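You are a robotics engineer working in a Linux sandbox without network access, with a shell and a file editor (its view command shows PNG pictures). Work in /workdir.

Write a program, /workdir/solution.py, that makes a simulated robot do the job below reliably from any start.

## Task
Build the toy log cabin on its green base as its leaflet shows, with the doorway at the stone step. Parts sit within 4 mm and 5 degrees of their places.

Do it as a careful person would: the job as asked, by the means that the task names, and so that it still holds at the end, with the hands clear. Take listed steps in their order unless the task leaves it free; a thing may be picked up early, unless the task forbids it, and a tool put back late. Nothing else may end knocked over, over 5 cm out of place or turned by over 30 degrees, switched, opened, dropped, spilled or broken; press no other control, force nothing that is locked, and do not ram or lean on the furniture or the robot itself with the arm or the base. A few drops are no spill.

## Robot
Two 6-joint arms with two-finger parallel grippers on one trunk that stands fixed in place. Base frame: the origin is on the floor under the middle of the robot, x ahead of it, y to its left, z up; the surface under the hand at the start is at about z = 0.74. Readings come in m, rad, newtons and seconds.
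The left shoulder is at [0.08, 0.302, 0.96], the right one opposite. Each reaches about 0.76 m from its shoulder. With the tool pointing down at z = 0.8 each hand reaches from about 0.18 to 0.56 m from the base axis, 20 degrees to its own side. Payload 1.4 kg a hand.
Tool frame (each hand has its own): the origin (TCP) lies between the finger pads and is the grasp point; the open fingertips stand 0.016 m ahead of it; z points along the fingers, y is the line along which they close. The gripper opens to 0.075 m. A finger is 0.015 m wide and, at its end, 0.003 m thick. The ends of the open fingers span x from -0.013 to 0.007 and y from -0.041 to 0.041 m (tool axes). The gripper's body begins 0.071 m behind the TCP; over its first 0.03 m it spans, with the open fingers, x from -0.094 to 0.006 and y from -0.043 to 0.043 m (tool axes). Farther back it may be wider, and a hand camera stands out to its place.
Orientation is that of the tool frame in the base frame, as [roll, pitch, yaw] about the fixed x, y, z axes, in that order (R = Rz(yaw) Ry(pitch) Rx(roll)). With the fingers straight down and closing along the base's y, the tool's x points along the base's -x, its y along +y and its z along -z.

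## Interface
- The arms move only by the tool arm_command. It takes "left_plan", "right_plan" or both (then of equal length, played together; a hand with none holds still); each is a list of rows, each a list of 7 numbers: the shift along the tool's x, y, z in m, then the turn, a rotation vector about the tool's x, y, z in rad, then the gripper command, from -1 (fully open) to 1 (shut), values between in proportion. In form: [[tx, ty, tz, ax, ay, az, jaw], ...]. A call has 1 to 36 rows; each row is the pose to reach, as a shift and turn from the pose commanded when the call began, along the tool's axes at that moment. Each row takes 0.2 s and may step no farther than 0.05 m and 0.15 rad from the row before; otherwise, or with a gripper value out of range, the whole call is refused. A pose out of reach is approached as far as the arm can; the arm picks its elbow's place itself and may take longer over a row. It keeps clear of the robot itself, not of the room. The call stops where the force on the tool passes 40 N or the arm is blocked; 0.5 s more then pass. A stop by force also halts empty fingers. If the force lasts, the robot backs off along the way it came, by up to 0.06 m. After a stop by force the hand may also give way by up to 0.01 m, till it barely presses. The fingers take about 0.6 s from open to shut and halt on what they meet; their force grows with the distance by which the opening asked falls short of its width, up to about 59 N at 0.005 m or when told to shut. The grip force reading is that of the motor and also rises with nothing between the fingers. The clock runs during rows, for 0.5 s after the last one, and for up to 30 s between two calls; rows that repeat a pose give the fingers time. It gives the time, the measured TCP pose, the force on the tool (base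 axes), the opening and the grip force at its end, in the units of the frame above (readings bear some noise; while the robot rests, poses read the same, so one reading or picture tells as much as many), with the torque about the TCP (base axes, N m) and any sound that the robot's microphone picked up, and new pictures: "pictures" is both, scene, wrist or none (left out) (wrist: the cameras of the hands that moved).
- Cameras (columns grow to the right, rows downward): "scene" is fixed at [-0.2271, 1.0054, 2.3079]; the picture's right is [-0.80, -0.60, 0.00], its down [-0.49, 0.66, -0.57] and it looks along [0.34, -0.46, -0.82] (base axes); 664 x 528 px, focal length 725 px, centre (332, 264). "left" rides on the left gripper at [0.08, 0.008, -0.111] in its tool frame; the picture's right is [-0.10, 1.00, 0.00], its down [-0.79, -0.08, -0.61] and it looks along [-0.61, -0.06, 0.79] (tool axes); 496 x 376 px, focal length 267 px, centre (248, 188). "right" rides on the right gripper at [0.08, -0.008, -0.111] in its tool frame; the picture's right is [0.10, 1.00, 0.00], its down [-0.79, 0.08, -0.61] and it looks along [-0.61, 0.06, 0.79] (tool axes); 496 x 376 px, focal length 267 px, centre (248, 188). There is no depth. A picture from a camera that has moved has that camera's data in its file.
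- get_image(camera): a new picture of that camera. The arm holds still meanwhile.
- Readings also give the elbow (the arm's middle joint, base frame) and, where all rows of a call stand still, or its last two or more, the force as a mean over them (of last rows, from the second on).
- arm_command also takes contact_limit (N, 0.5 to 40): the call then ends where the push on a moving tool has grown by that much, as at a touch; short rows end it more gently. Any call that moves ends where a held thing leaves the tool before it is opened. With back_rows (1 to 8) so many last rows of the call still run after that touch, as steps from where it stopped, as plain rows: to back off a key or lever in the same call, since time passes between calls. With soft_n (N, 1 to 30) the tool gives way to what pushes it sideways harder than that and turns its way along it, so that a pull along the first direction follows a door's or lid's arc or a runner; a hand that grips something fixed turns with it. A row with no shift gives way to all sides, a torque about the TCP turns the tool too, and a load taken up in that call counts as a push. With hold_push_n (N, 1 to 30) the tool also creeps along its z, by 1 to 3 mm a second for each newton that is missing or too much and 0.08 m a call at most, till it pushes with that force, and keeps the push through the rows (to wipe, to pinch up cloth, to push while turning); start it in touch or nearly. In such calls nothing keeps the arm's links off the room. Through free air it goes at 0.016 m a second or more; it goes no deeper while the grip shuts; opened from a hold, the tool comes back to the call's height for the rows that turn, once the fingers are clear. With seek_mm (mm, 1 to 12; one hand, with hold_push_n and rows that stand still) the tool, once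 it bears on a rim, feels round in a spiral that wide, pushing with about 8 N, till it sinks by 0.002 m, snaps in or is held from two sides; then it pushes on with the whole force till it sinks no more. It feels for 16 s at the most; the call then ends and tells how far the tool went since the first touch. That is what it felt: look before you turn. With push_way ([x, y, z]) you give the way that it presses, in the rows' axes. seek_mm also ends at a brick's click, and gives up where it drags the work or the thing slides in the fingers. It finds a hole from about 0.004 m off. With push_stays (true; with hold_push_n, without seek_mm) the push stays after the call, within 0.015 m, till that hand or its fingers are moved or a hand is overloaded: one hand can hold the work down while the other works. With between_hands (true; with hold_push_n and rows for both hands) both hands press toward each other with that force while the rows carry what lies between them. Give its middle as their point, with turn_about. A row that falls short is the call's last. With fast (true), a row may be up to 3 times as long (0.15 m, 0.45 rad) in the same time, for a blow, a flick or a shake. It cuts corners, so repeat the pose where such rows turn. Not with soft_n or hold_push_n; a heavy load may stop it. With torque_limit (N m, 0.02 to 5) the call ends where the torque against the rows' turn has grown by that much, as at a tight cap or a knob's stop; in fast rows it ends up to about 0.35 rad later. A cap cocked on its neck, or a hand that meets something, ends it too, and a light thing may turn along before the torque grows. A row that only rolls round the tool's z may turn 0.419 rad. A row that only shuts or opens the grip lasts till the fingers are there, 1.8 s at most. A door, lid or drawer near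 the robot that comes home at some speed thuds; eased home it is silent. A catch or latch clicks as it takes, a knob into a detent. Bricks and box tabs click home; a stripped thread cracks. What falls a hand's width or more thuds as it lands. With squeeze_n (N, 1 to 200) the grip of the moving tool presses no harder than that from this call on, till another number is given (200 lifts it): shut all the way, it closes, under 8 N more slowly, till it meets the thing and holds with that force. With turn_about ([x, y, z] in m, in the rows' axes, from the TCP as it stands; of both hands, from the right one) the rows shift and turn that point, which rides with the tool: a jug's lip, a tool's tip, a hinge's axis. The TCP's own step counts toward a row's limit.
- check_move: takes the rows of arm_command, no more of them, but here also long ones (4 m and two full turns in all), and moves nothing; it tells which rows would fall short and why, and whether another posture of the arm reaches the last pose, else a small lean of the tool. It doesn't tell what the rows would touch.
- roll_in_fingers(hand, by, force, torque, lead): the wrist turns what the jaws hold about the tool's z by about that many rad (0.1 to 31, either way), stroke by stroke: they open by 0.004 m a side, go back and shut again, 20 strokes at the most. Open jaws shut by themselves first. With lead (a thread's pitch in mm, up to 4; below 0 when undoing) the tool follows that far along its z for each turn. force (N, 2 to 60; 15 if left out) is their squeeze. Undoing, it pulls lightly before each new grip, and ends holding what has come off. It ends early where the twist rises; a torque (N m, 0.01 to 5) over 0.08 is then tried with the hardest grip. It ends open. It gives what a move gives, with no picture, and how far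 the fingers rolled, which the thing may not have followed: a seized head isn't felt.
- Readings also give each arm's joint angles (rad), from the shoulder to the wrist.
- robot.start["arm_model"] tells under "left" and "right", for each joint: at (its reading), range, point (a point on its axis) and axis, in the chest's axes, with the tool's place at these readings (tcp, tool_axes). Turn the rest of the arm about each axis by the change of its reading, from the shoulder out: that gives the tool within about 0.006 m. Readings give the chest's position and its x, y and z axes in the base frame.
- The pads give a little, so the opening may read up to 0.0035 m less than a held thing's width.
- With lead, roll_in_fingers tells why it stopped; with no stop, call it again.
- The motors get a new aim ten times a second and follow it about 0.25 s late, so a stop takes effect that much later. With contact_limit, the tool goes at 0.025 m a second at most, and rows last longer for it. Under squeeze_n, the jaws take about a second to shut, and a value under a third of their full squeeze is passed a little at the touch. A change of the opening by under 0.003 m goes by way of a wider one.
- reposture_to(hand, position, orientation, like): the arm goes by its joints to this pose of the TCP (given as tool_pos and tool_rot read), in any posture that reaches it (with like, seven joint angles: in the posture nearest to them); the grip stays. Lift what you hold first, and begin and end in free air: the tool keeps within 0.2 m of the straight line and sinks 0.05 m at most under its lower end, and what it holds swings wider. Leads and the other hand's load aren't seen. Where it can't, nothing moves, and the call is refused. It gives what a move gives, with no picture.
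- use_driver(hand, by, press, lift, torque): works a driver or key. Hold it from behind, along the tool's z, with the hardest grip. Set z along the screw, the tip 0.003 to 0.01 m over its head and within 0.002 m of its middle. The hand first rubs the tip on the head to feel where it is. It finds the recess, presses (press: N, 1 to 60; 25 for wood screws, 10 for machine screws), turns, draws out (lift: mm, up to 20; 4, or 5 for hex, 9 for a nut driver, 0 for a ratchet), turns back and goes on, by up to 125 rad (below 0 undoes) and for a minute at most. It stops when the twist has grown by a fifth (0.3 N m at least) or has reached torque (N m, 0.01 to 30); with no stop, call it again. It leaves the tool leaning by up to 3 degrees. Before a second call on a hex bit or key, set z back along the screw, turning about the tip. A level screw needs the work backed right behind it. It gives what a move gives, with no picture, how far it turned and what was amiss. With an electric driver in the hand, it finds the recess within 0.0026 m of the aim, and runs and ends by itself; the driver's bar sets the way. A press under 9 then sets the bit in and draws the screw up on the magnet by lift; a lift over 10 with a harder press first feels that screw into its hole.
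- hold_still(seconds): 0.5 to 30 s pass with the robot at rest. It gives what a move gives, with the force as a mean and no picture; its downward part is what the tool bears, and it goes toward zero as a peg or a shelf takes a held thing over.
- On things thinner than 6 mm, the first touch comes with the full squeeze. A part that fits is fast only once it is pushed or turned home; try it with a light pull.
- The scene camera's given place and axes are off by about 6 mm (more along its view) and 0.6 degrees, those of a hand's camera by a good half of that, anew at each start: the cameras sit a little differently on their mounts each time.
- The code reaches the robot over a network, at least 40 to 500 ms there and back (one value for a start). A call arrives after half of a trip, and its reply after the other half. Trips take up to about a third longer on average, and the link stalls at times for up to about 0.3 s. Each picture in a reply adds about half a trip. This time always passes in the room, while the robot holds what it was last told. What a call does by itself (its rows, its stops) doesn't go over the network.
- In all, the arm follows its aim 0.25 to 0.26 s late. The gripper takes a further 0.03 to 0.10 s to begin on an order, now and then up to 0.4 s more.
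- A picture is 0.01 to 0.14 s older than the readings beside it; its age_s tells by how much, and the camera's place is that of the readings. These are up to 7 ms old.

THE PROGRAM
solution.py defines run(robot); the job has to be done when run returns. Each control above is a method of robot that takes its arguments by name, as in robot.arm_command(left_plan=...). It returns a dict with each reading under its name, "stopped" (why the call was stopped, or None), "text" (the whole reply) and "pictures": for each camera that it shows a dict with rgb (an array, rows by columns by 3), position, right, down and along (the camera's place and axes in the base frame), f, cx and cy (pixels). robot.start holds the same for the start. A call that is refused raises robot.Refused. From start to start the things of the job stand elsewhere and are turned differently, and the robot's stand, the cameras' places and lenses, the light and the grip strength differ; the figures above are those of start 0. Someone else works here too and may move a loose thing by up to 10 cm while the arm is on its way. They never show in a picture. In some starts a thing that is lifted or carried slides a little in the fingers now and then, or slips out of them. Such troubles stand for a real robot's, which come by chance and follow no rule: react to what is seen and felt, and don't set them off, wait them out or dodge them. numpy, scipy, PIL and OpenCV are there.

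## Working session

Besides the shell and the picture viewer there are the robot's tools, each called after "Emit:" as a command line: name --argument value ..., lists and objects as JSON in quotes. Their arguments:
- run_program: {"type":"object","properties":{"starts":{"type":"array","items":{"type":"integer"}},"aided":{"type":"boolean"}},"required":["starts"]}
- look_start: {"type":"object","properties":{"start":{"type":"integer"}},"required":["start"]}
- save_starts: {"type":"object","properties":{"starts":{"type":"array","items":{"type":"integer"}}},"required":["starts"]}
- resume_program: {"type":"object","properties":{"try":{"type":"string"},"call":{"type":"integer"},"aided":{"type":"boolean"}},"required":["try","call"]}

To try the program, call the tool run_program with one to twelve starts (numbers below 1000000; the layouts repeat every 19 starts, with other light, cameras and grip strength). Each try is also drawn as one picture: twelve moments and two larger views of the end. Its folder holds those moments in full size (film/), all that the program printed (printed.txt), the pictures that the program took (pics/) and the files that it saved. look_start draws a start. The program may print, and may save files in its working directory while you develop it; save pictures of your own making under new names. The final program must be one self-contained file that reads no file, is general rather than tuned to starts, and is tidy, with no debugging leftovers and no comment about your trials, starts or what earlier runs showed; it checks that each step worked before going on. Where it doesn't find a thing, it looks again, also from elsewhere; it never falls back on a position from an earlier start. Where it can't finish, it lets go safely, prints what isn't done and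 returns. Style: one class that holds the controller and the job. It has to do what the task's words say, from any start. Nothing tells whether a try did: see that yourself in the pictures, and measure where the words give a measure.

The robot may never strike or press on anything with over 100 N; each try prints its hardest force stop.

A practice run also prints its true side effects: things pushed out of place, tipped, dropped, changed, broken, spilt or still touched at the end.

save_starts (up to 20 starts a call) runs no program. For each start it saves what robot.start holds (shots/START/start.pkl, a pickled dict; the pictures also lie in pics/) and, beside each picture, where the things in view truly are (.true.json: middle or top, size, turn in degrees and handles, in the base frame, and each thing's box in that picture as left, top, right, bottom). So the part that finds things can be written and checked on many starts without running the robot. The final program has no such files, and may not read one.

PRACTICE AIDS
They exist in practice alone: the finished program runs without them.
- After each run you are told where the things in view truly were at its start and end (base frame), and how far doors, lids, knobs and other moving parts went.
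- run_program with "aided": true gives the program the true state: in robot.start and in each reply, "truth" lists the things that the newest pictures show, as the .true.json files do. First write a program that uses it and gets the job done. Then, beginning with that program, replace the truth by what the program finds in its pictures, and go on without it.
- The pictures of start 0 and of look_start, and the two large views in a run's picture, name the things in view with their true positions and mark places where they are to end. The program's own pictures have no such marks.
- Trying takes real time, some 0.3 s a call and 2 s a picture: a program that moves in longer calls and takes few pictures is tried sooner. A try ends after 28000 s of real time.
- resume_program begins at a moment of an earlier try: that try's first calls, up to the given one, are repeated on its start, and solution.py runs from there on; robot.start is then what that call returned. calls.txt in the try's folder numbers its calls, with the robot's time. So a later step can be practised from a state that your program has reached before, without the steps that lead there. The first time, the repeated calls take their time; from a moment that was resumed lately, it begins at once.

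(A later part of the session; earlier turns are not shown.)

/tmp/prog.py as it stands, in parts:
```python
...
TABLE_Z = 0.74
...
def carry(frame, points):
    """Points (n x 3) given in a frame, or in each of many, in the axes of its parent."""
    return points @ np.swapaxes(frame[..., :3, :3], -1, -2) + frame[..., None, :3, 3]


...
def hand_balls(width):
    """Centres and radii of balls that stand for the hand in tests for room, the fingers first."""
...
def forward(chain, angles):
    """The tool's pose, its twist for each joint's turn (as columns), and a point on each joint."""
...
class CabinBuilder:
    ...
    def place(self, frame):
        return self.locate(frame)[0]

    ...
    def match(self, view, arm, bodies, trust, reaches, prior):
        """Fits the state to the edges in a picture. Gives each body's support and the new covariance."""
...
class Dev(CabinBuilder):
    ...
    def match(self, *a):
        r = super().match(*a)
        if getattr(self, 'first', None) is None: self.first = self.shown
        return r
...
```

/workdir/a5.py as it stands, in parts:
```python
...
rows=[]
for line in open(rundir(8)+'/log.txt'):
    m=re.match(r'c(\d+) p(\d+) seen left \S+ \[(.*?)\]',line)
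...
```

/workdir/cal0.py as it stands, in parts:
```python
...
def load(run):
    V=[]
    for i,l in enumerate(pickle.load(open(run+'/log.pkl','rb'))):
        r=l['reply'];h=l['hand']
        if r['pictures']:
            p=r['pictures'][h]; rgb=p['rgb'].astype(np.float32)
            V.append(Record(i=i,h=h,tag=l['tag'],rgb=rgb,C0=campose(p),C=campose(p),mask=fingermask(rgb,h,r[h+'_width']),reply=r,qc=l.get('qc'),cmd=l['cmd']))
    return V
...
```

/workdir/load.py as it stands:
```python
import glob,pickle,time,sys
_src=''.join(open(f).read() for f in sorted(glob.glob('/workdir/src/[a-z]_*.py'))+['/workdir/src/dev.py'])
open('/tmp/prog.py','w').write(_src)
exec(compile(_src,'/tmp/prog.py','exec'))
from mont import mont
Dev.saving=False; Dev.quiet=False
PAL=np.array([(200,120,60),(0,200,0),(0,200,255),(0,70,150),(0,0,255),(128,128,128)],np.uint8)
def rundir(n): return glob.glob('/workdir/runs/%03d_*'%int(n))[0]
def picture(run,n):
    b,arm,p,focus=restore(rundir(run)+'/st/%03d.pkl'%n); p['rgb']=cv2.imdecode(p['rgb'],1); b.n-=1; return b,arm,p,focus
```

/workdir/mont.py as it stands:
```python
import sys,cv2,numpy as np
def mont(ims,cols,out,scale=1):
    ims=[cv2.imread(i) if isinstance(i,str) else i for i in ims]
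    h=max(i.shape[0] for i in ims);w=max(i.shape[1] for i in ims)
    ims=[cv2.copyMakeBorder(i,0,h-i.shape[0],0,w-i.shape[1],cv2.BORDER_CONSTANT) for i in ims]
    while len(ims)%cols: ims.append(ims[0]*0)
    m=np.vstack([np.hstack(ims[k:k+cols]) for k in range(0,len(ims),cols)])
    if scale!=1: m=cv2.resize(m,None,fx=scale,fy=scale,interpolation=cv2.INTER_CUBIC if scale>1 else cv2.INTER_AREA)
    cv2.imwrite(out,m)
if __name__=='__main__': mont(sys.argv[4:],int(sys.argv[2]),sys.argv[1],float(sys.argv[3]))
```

View /workdir/v/s.png

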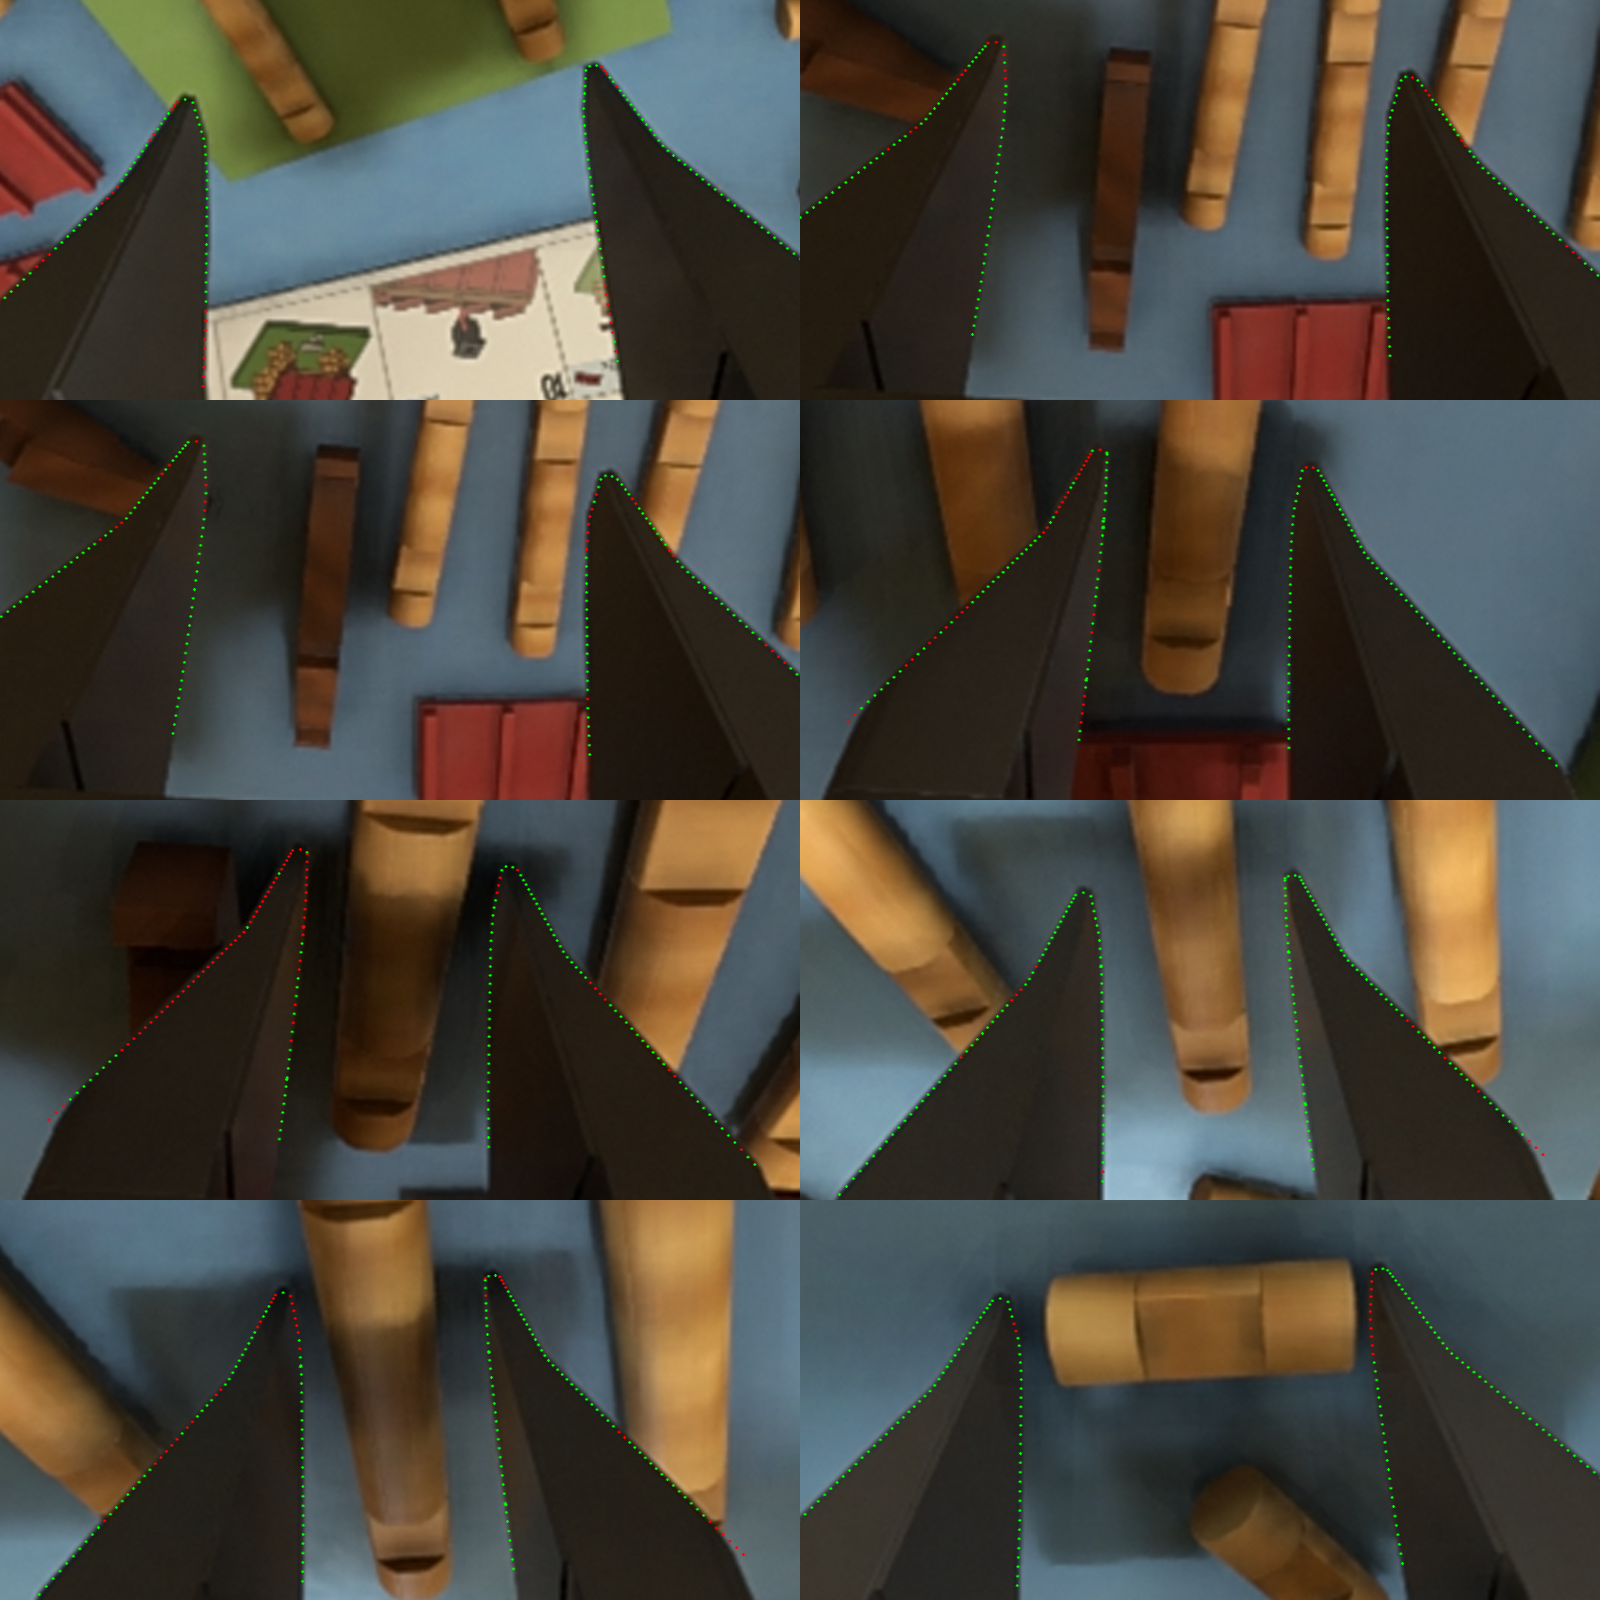

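```bash
cd /workdir && cat > a7.py <<'E'
from load import *
np.set_printoptions(linewidth=220,formatter={'float':lambda v:'%6.1f'%v})
calls={c[0]:c[3] for c in pickle.load(open(rundir(8)+'/calls.pkl','rb'))}
for n in list(range(204,216))+list(range(138,146))+list(range(178,186)):
    b,arm,p,f=picture(8,n)
    H=b.place(arm.hand); tips=carry(H,hand_balls(round(arm.width,3))[:,:3])
    print(n,arm.name,'e',(arm.command-arm.angles)*1e3,'bias',arm.bias*1e3,'band',arm.band*1e3,'low %.1f'%((tips[:,2].min()-TABLE_Z)*1e3))
for c in range(230,239): print(c,calls[c]['right_contact_force'],calls[c]['right_moment'])
E
python3 a7.py
```

```text
204 left e [  -9.8  -33.8  -16.6   12.0  -13.4  -18.9] bias [   5.9    6.6   -1.7    5.2   -0.3    4.9] band [   4.4   28.6   20.1   18.4   14.7   13.8] low 66.6
205 right e [   3.3   17.7    7.8  -14.8   15.5   14.0] bias [   1.6   -0.8    5.8   -2.7   -1.6   -1.1] band [   5.0   16.1   16.7   19.0   15.8   14.1] low 34.0
206 right e [   1.7   17.6    8.5  -21.5   13.0   -7.3] bias [   1.6   -1.1    7.0   -0.1   -1.6   -1.1] band [   5.0   16.2   16.4   19.8   15.8   14.1] low 34.6
207 right e [  -0.3   18.9    8.5  -30.6  -18.2   -9.3] bias [   1.6   -1.9    7.0    5.3    0.4   -1.1] band [   5.0   16.4   16.4   21.5   16.4   14.1] low 2.9
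208 right e [   4.1   20.4    8.5  -40.3  -18.2   -7.3] bias [   1.3   -2.9    7.0   12.1    0.4   -1.1] band [   5.1   16.7   16.4   23.5   16.4   14.1] low 3.0
209 right e [   6.0   21.9    8.5  -48.0  -18.2   -7.3] bias [   0.2   -4.1    7.0   18.3    0.4   -1.1] band [   5.4   17.1   16.4   25.3   16.4   14.1] low 3.0
210 right e [   6.4   23.4    8.5  -56.5  -18.2   -7.3] bias [  -0.4   -5.2    7.0   24.7    0.4   -1.1] band [   5.6   17.4   16.4   27.3   16.4   14.1] low 3.0
211 right e [   7.6   24.8    8.5  -64.8  -18.2   22.3] bias [  -1.2   -6.3    7.0   31.1    0.4   -4.7] band [   5.8   17.8   16.4   29.2   16.4   15.1] low 3.0
212 right e [   4.1  -20.7  -16.5   23.6   15.9    9.4] bias [   0.3   -1.7    3.6   18.3    0.4    0.5] band [   5.4   19.1   15.3   33.0   16.4   13.6] low 36.6
213 right e [  -1.0   20.2   10.5  -20.2   14.0   13.3] bias [   3.3   -1.4    4.2    2.8    0.4    0.4] band [   4.5   19.0   15.1   28.4   16.4   13.6] low 58.4
214 right e [   0.0   17.8    7.5   15.6   14.9   15.6] bias [   3.3   -0.1    4.2    7.7    1.0   -0.8] band [   4.5   18.6   15.1   26.9   16.2   14.0] low 44.8
215 right e [  -1.0  -24.0    7.5  -25.2   11.9   12.5] bias [   3.3    2.7    4.2    3.0    1.0    0.3] band [   4.5   19.5   15.1   25.4   16.2   13.6] low 44.8
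138 left e [  -6.7   16.2    8.9  -18.9  -15.0  -20.1] bias [   0.4    8.3    8.4   -2.5   -5.9    4.5] band [   5.7   29.0   18.3   20.3   16.1   13.8] low 29.8
139 left e [  -6.7   16.2    8.9  -19.4   14.9  -17.2] bias [   0.4    8.3    8.4   -1.7   -2.3    3.9] band [   5.7   29.0   18.3   20.5   15.1   13.7] low 30.0
140 left e [  -6.7   34.1   -0.1  -25.0  -12.2    8.6] bias [   0.4    1.6    8.4    1.4   -2.6    4.5] band [   5.7   31.0   18.3   21.5   15.0   13.5] low 3.9
141 left e [  -6.7   34.2   -0.1  -37.2  -12.2  -21.7] bias [   0.4   -0.8    8.4    8.6   -2.6    6.4] band [   5.7   31.7   18.3   23.6   15.0   14.1] low 2.7
142 left e [  -6.7   37.6   -0.1  -46.5   21.8  -20.8] bias [   0.4   -3.3    8.4   15.7   -4.7    6.6] band [   5.7   32.5   18.3   25.8   15.6   14.1] low 2.7
143 left e [  -6.7   40.7   -0.1  -53.7   25.1  -19.8] bias [   0.4   -5.8    8.4   21.9   -7.1    6.6] band [   5.7   33.2   18.3   27.6   16.3   14.1] low 2.7
144 left e [  -6.7   43.2   -0.1  -63.2   29.0  -17.8] bias [   0.4   -7.9    8.4   28.7   -9.9    6.6] band [   5.7   33.8   18.3   29.7   17.2   14.1] low 2.5
145 left e [   3.6  -23.3  -17.8   11.0   18.0   10.3] bias [   1.3   -9.2    3.9   23.7   -9.9    5.2] band [   5.5   33.4   17.0   31.2   17.2   14.5] low 40.5
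178 left e [   3.6   23.8   14.4  -27.9   14.6   10.8] bias [   1.2    4.6    2.0    6.1   -1.7    2.6] band [   4.4   28.4   16.3   17.5   15.5   13.6] low 34.9
179 left e [   1.6   24.7   14.4  -24.0  -14.8    8.8] bias [   1.2    4.1    2.0    6.3   -1.2    2.6] band [   4.4   28.5   16.3   17.5   15.6   13.6] low 31.2
180 left e [   1.6   32.2    2.4  -22.5  -14.8    6.8] bias [   1.2    0.2    2.0    5.6   -1.2    2.6] band [   4.4   29.7   16.3   17.3   15.6   13.6] low 3.1
181 left e [   1.6   32.2   20.5  -36.3   17.0    6.8] bias [   1.2    0.2   -1.1   12.3   -1.3    2.6] band [   4.4   29.7   17.3   19.3   15.7   13.6] low 3.5
182 left e [   0.6   30.2   26.7  -45.4   19.8  -15.8] bias [   1.2    0.2   -5.2   19.2   -2.7    2.4] band [   4.4   29.7   18.5   21.4   16.1   13.6] low 2.9
183 left e [   1.6   34.6   24.7  -45.5   22.1   15.1] bias [   1.2   -2.4   -5.2   21.7   -4.4    0.4] band [   4.4   30.5   18.5   22.1   16.6   14.2] low 3.2
184 left e [   1.6   34.6   30.1  -56.2   24.2   19.2] bias [   1.2   -2.4   -8.4   27.8   -6.0   -2.3] band [   4.4   30.5   19.5   24.0   17.1   15.0] low 3.5
185 left e [  -4.5  -33.8  -25.5   21.4   16.2  -13.1] bias [   0.7    0.5   -1.2   15.2   -6.0   -2.1] band [   4.2   31.3   21.6   27.8   17.1   15.0] low 31.5
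230 [0.7, -1.4, 3.1] [0.12, 0.13, 0.08]
231 [0.4, 0.5, 3.9] [0.14, 0.11, -0.07]
232 [-1.9, -0.1, 6.6] [0.0, 0.08, -0.1]
233 [-4.5, -0.3, 8.5] [0.03, -0.06, -0.07]
234 [-3.4, -1.5, 8.7] [0.08, 0.09, -0.05]
235 [-1.6, -1.9, 8.7] [0.13, 0.07, -0.08]
236 [-2.7, -2.6, 10.6] [0.18, -0.03, 0.11]
237 [-0.6, -2.7, 8.7] [0.0, 0.16, 0.12]
238 [-0.6, -0.6, -5.0] [0.07, -0.17, 0.1]
```

```bash
cd /workdir && cat > a8.py <<'E'
from load import *
import re
import matplotlib; matplotlib.use('Agg')
import matplotlib.pyplot as plt
rows=[]; way=None
for line in open(rundir(8)+'/log.txt'):
    m=re.match(r'c\d+ p\d+ drive (\d+) \[(.*?)\]',line)
    if m: way=np.array(m[2].split(),float); n_rows=int(m[1])
    m=re.match(r'c(\d+) p(\d+) seen (\w+)',line)
    if m and n_rows>=7:
        b,arm,p,f=picture(8,int(m[2]))
        T,tw,pts=forward(arm.chain,arm.angles)
        if T[2,3]<0.765: continue
        lev=[norm(pts[4,:2]-pts[1,:2]),norm(pts[4,:2]-pts[2,:2])]
        rows.append((arm.side,*lev,*way,*((arm.command-arm.angles)*1e3),*arm.angles))
R=np.array(rows)
fig,ax=plt.subplots(2,6,figsize=(18,7))
for i,s in enumerate((1,-1)):
    r=R[R[:,0]==s]
    for j in range(6):
        x=r[:,1] if j in(0,1) else r[:,2] if j==2 else r[:,15+j]
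        ax[i,j].scatter(x,r[:,9+j],c=r[:,3+j],cmap='brg',vmin=-1,vmax=1); ax[i,j].grid(); ax[i,j].set_title('j%d'%(j+1))
plt.tight_layout(); plt.savefig('v/s.png',dpi=80)
E
python3 a8.py
```

```text
Traceback (most recent call last):
  File "/workdir/a8.py", line 3, in <module>
    import matplotlib; matplotlib.use('Agg')
    ^^^^^^^^^^^^^^^^^
ModuleNotFoundError: No module named 'matplotlib'
```

View /workdir/v/s.png

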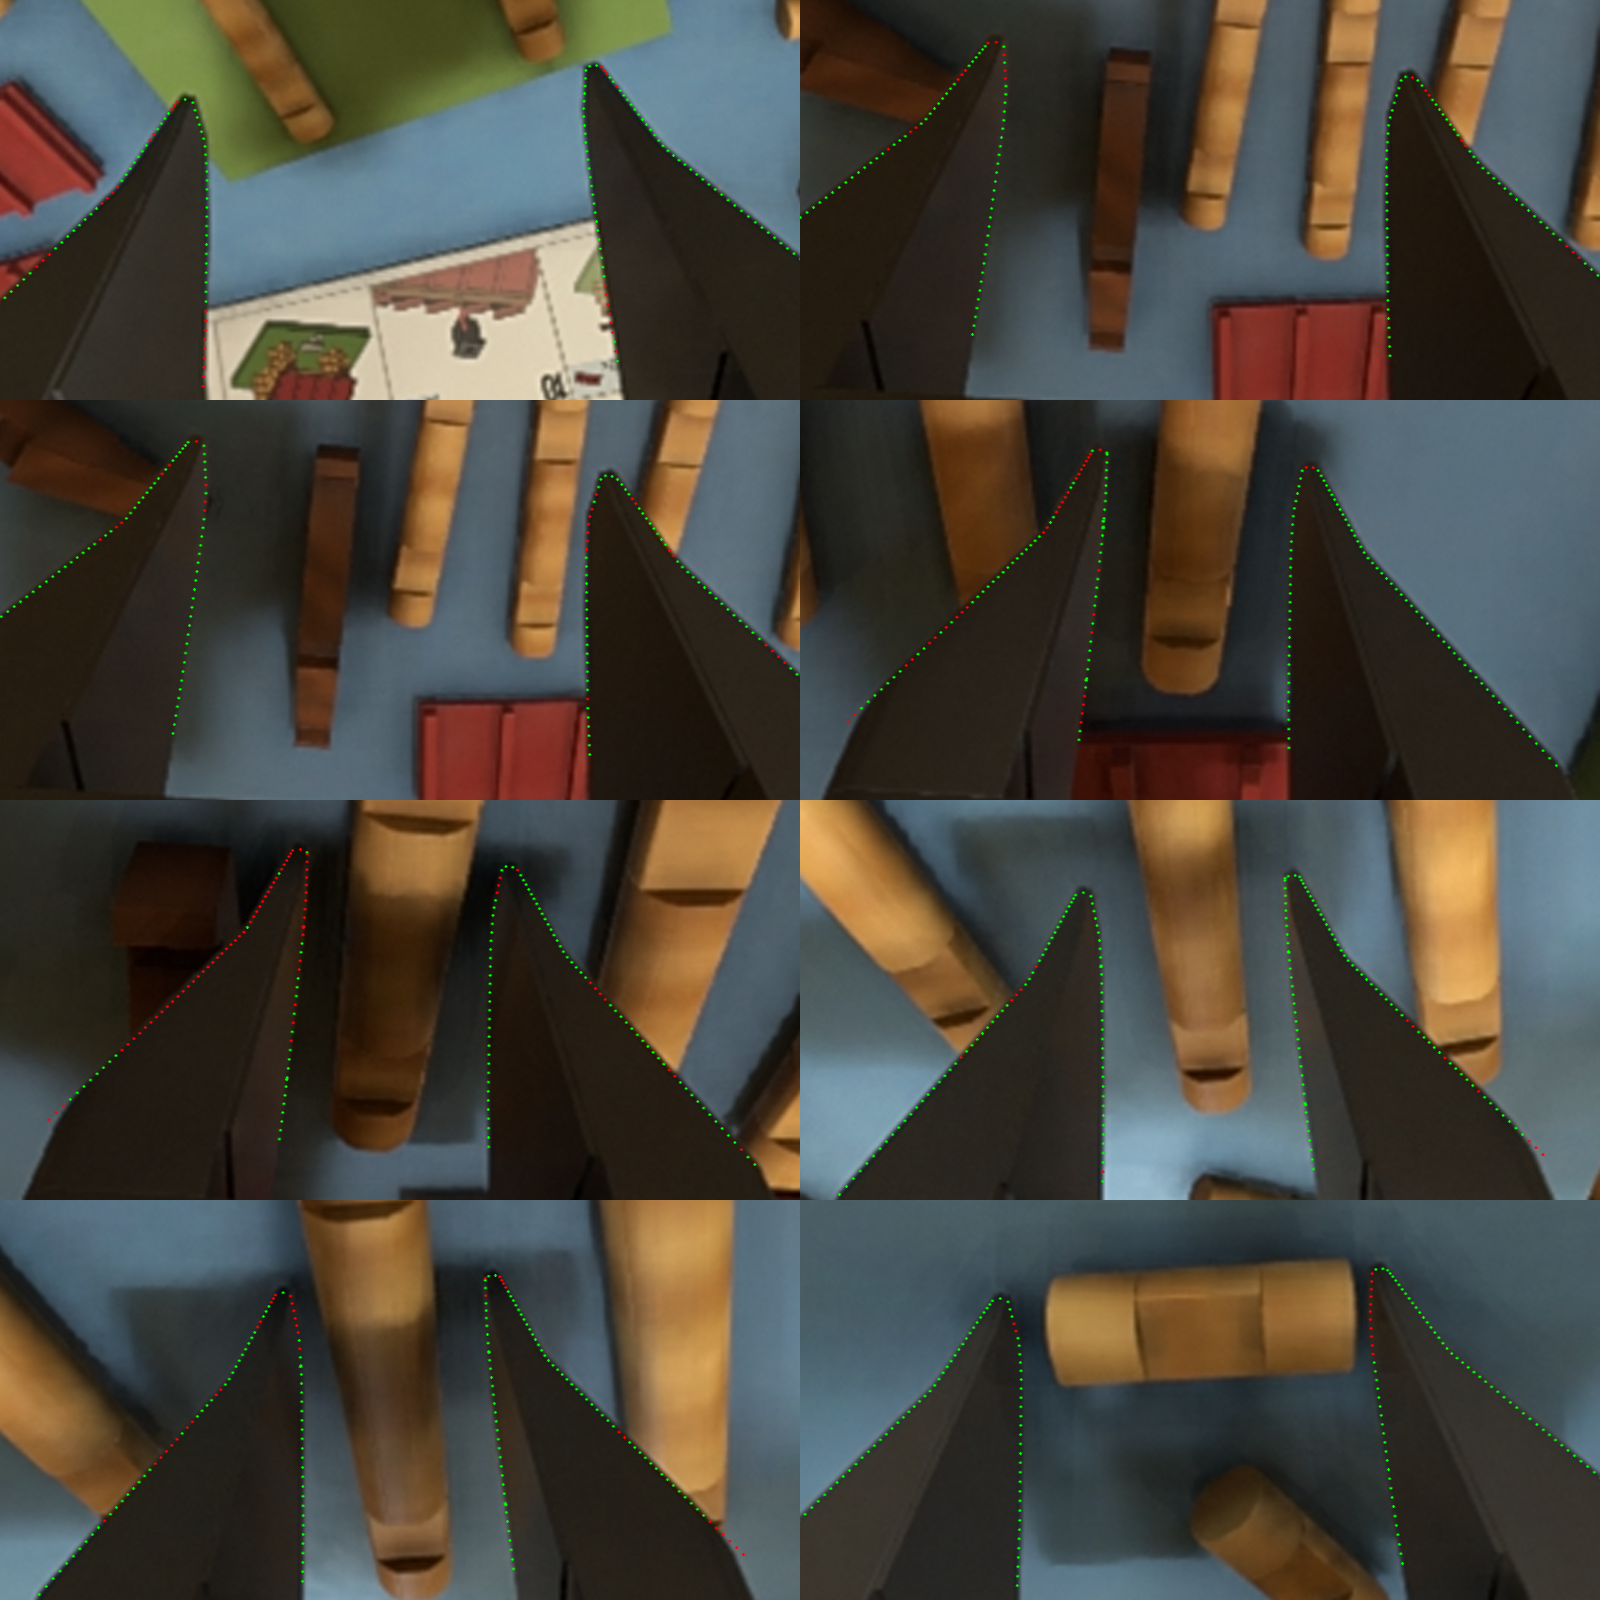

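```bash
cd /workdir && sed -i '/matplotlib/d' a8.py && sed -i '/^fig,ax/,$d' a8.py && cat >> a8.py <<'E'
for s in (1,-1):
  for j in range(6):
    for w in (1,-1):
        r=R[(R[:,0]==s)&(R[:,3+j]==w)]
        if len(r)<4: continue
        x=r[:,1] if j<2 else r[:,2] if j==2 else r[:,1]; y=r[:,9+j]
        k=np.polyfit(x-x.mean(),y,1)
        print(s,'j%d'%(j+1),w,len(r),'mean %.1f sd %.1f'%(y.mean(),y.std()),'x %.2f±%.2f slope %.0f res %.1f'%(x.mean(),x.std(),k[0],(np.polyval(k,x-x.mean())-y).std()))
E
python3 a8.py
```

```text
1 j1 1 19 mean 3.6 sd 3.7 x 0.45±0.07 slope -14 res 3.6
1 j1 -1 17 mean -6.5 sd 2.9 x 0.41±0.08 slope -0 res 2.9
1 j2 1 29 mean 25.5 sd 6.9 x 0.45±0.07 slope 60 res 5.7
1 j2 -1 19 mean -33.2 sd 6.5 x 0.44±0.08 slope -68 res 3.6
1 j3 1 18 mean 14.2 sd 5.1 x 0.27±0.02 slope 126 res 4.0
1 j3 -1 16 mean -21.7 sd 5.2 x 0.30±0.02 slope -194 res 4.2
1 j4 1 21 mean 14.8 sd 3.4 x 0.43±0.08 slope 10 res 3.3
1 j4 -1 27 mean -17.0 sd 4.7 x 0.45±0.06 slope -11 res 4.6
1 j5 1 11 mean 16.7 sd 3.0 x 0.44±0.07 slope 22 res 2.6
1 j5 -1 10 mean -14.3 sd 1.9 x 0.38±0.07 slope 2 res 1.9
1 j6 1 21 mean 11.2 sd 8.0 x 0.44±0.07 slope -27 res 7.7
1 j6 -1 19 mean -14.7 sd 2.5 x 0.43±0.08 slope 7 res 2.5
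-1 j1 1 10 mean 3.3 sd 2.3 x 0.41±0.09 slope -2 res 2.3
-1 j1 -1 7 mean -6.0 sd 2.1 x 0.35±0.10 slope -1 res 2.1
-1 j2 1 12 mean 17.5 sd 5.7 x 0.38±0.08 slope 42 res 4.6
-1 j2 -1 9 mean -25.3 sd 10.1 x 0.35±0.11 slope -87 res 2.7
-1 j3 1 13 mean 15.7 sd 4.6 x 0.28±0.03 slope 99 res 3.8
-1 j3 -1 8 mean -18.3 sd 9.5 x 0.29±0.03 slope -142 res 8.5
-1 j4 1 7 mean 18.7 sd 4.2 x 0.37±0.08 slope -31 res 3.4
-1 j4 -1 14 mean -20.1 sd 3.1 x 0.36±0.10 slope 11 res 2.9
-1 j5 1 8 mean 15.7 sd 2.2 x 0.35±0.11 slope -8 res 2.0
-1 j5 -1 6 mean -14.1 sd 2.8 x 0.41±0.08 slope 6 res 2.7
-1 j6 1 11 mean 14.2 sd 2.6 x 0.37±0.11 slope -1 res 2.6
-1 j6 -1 6 mean -12.3 sd 2.8 x 0.41±0.08 slope 15 res 2.6
```

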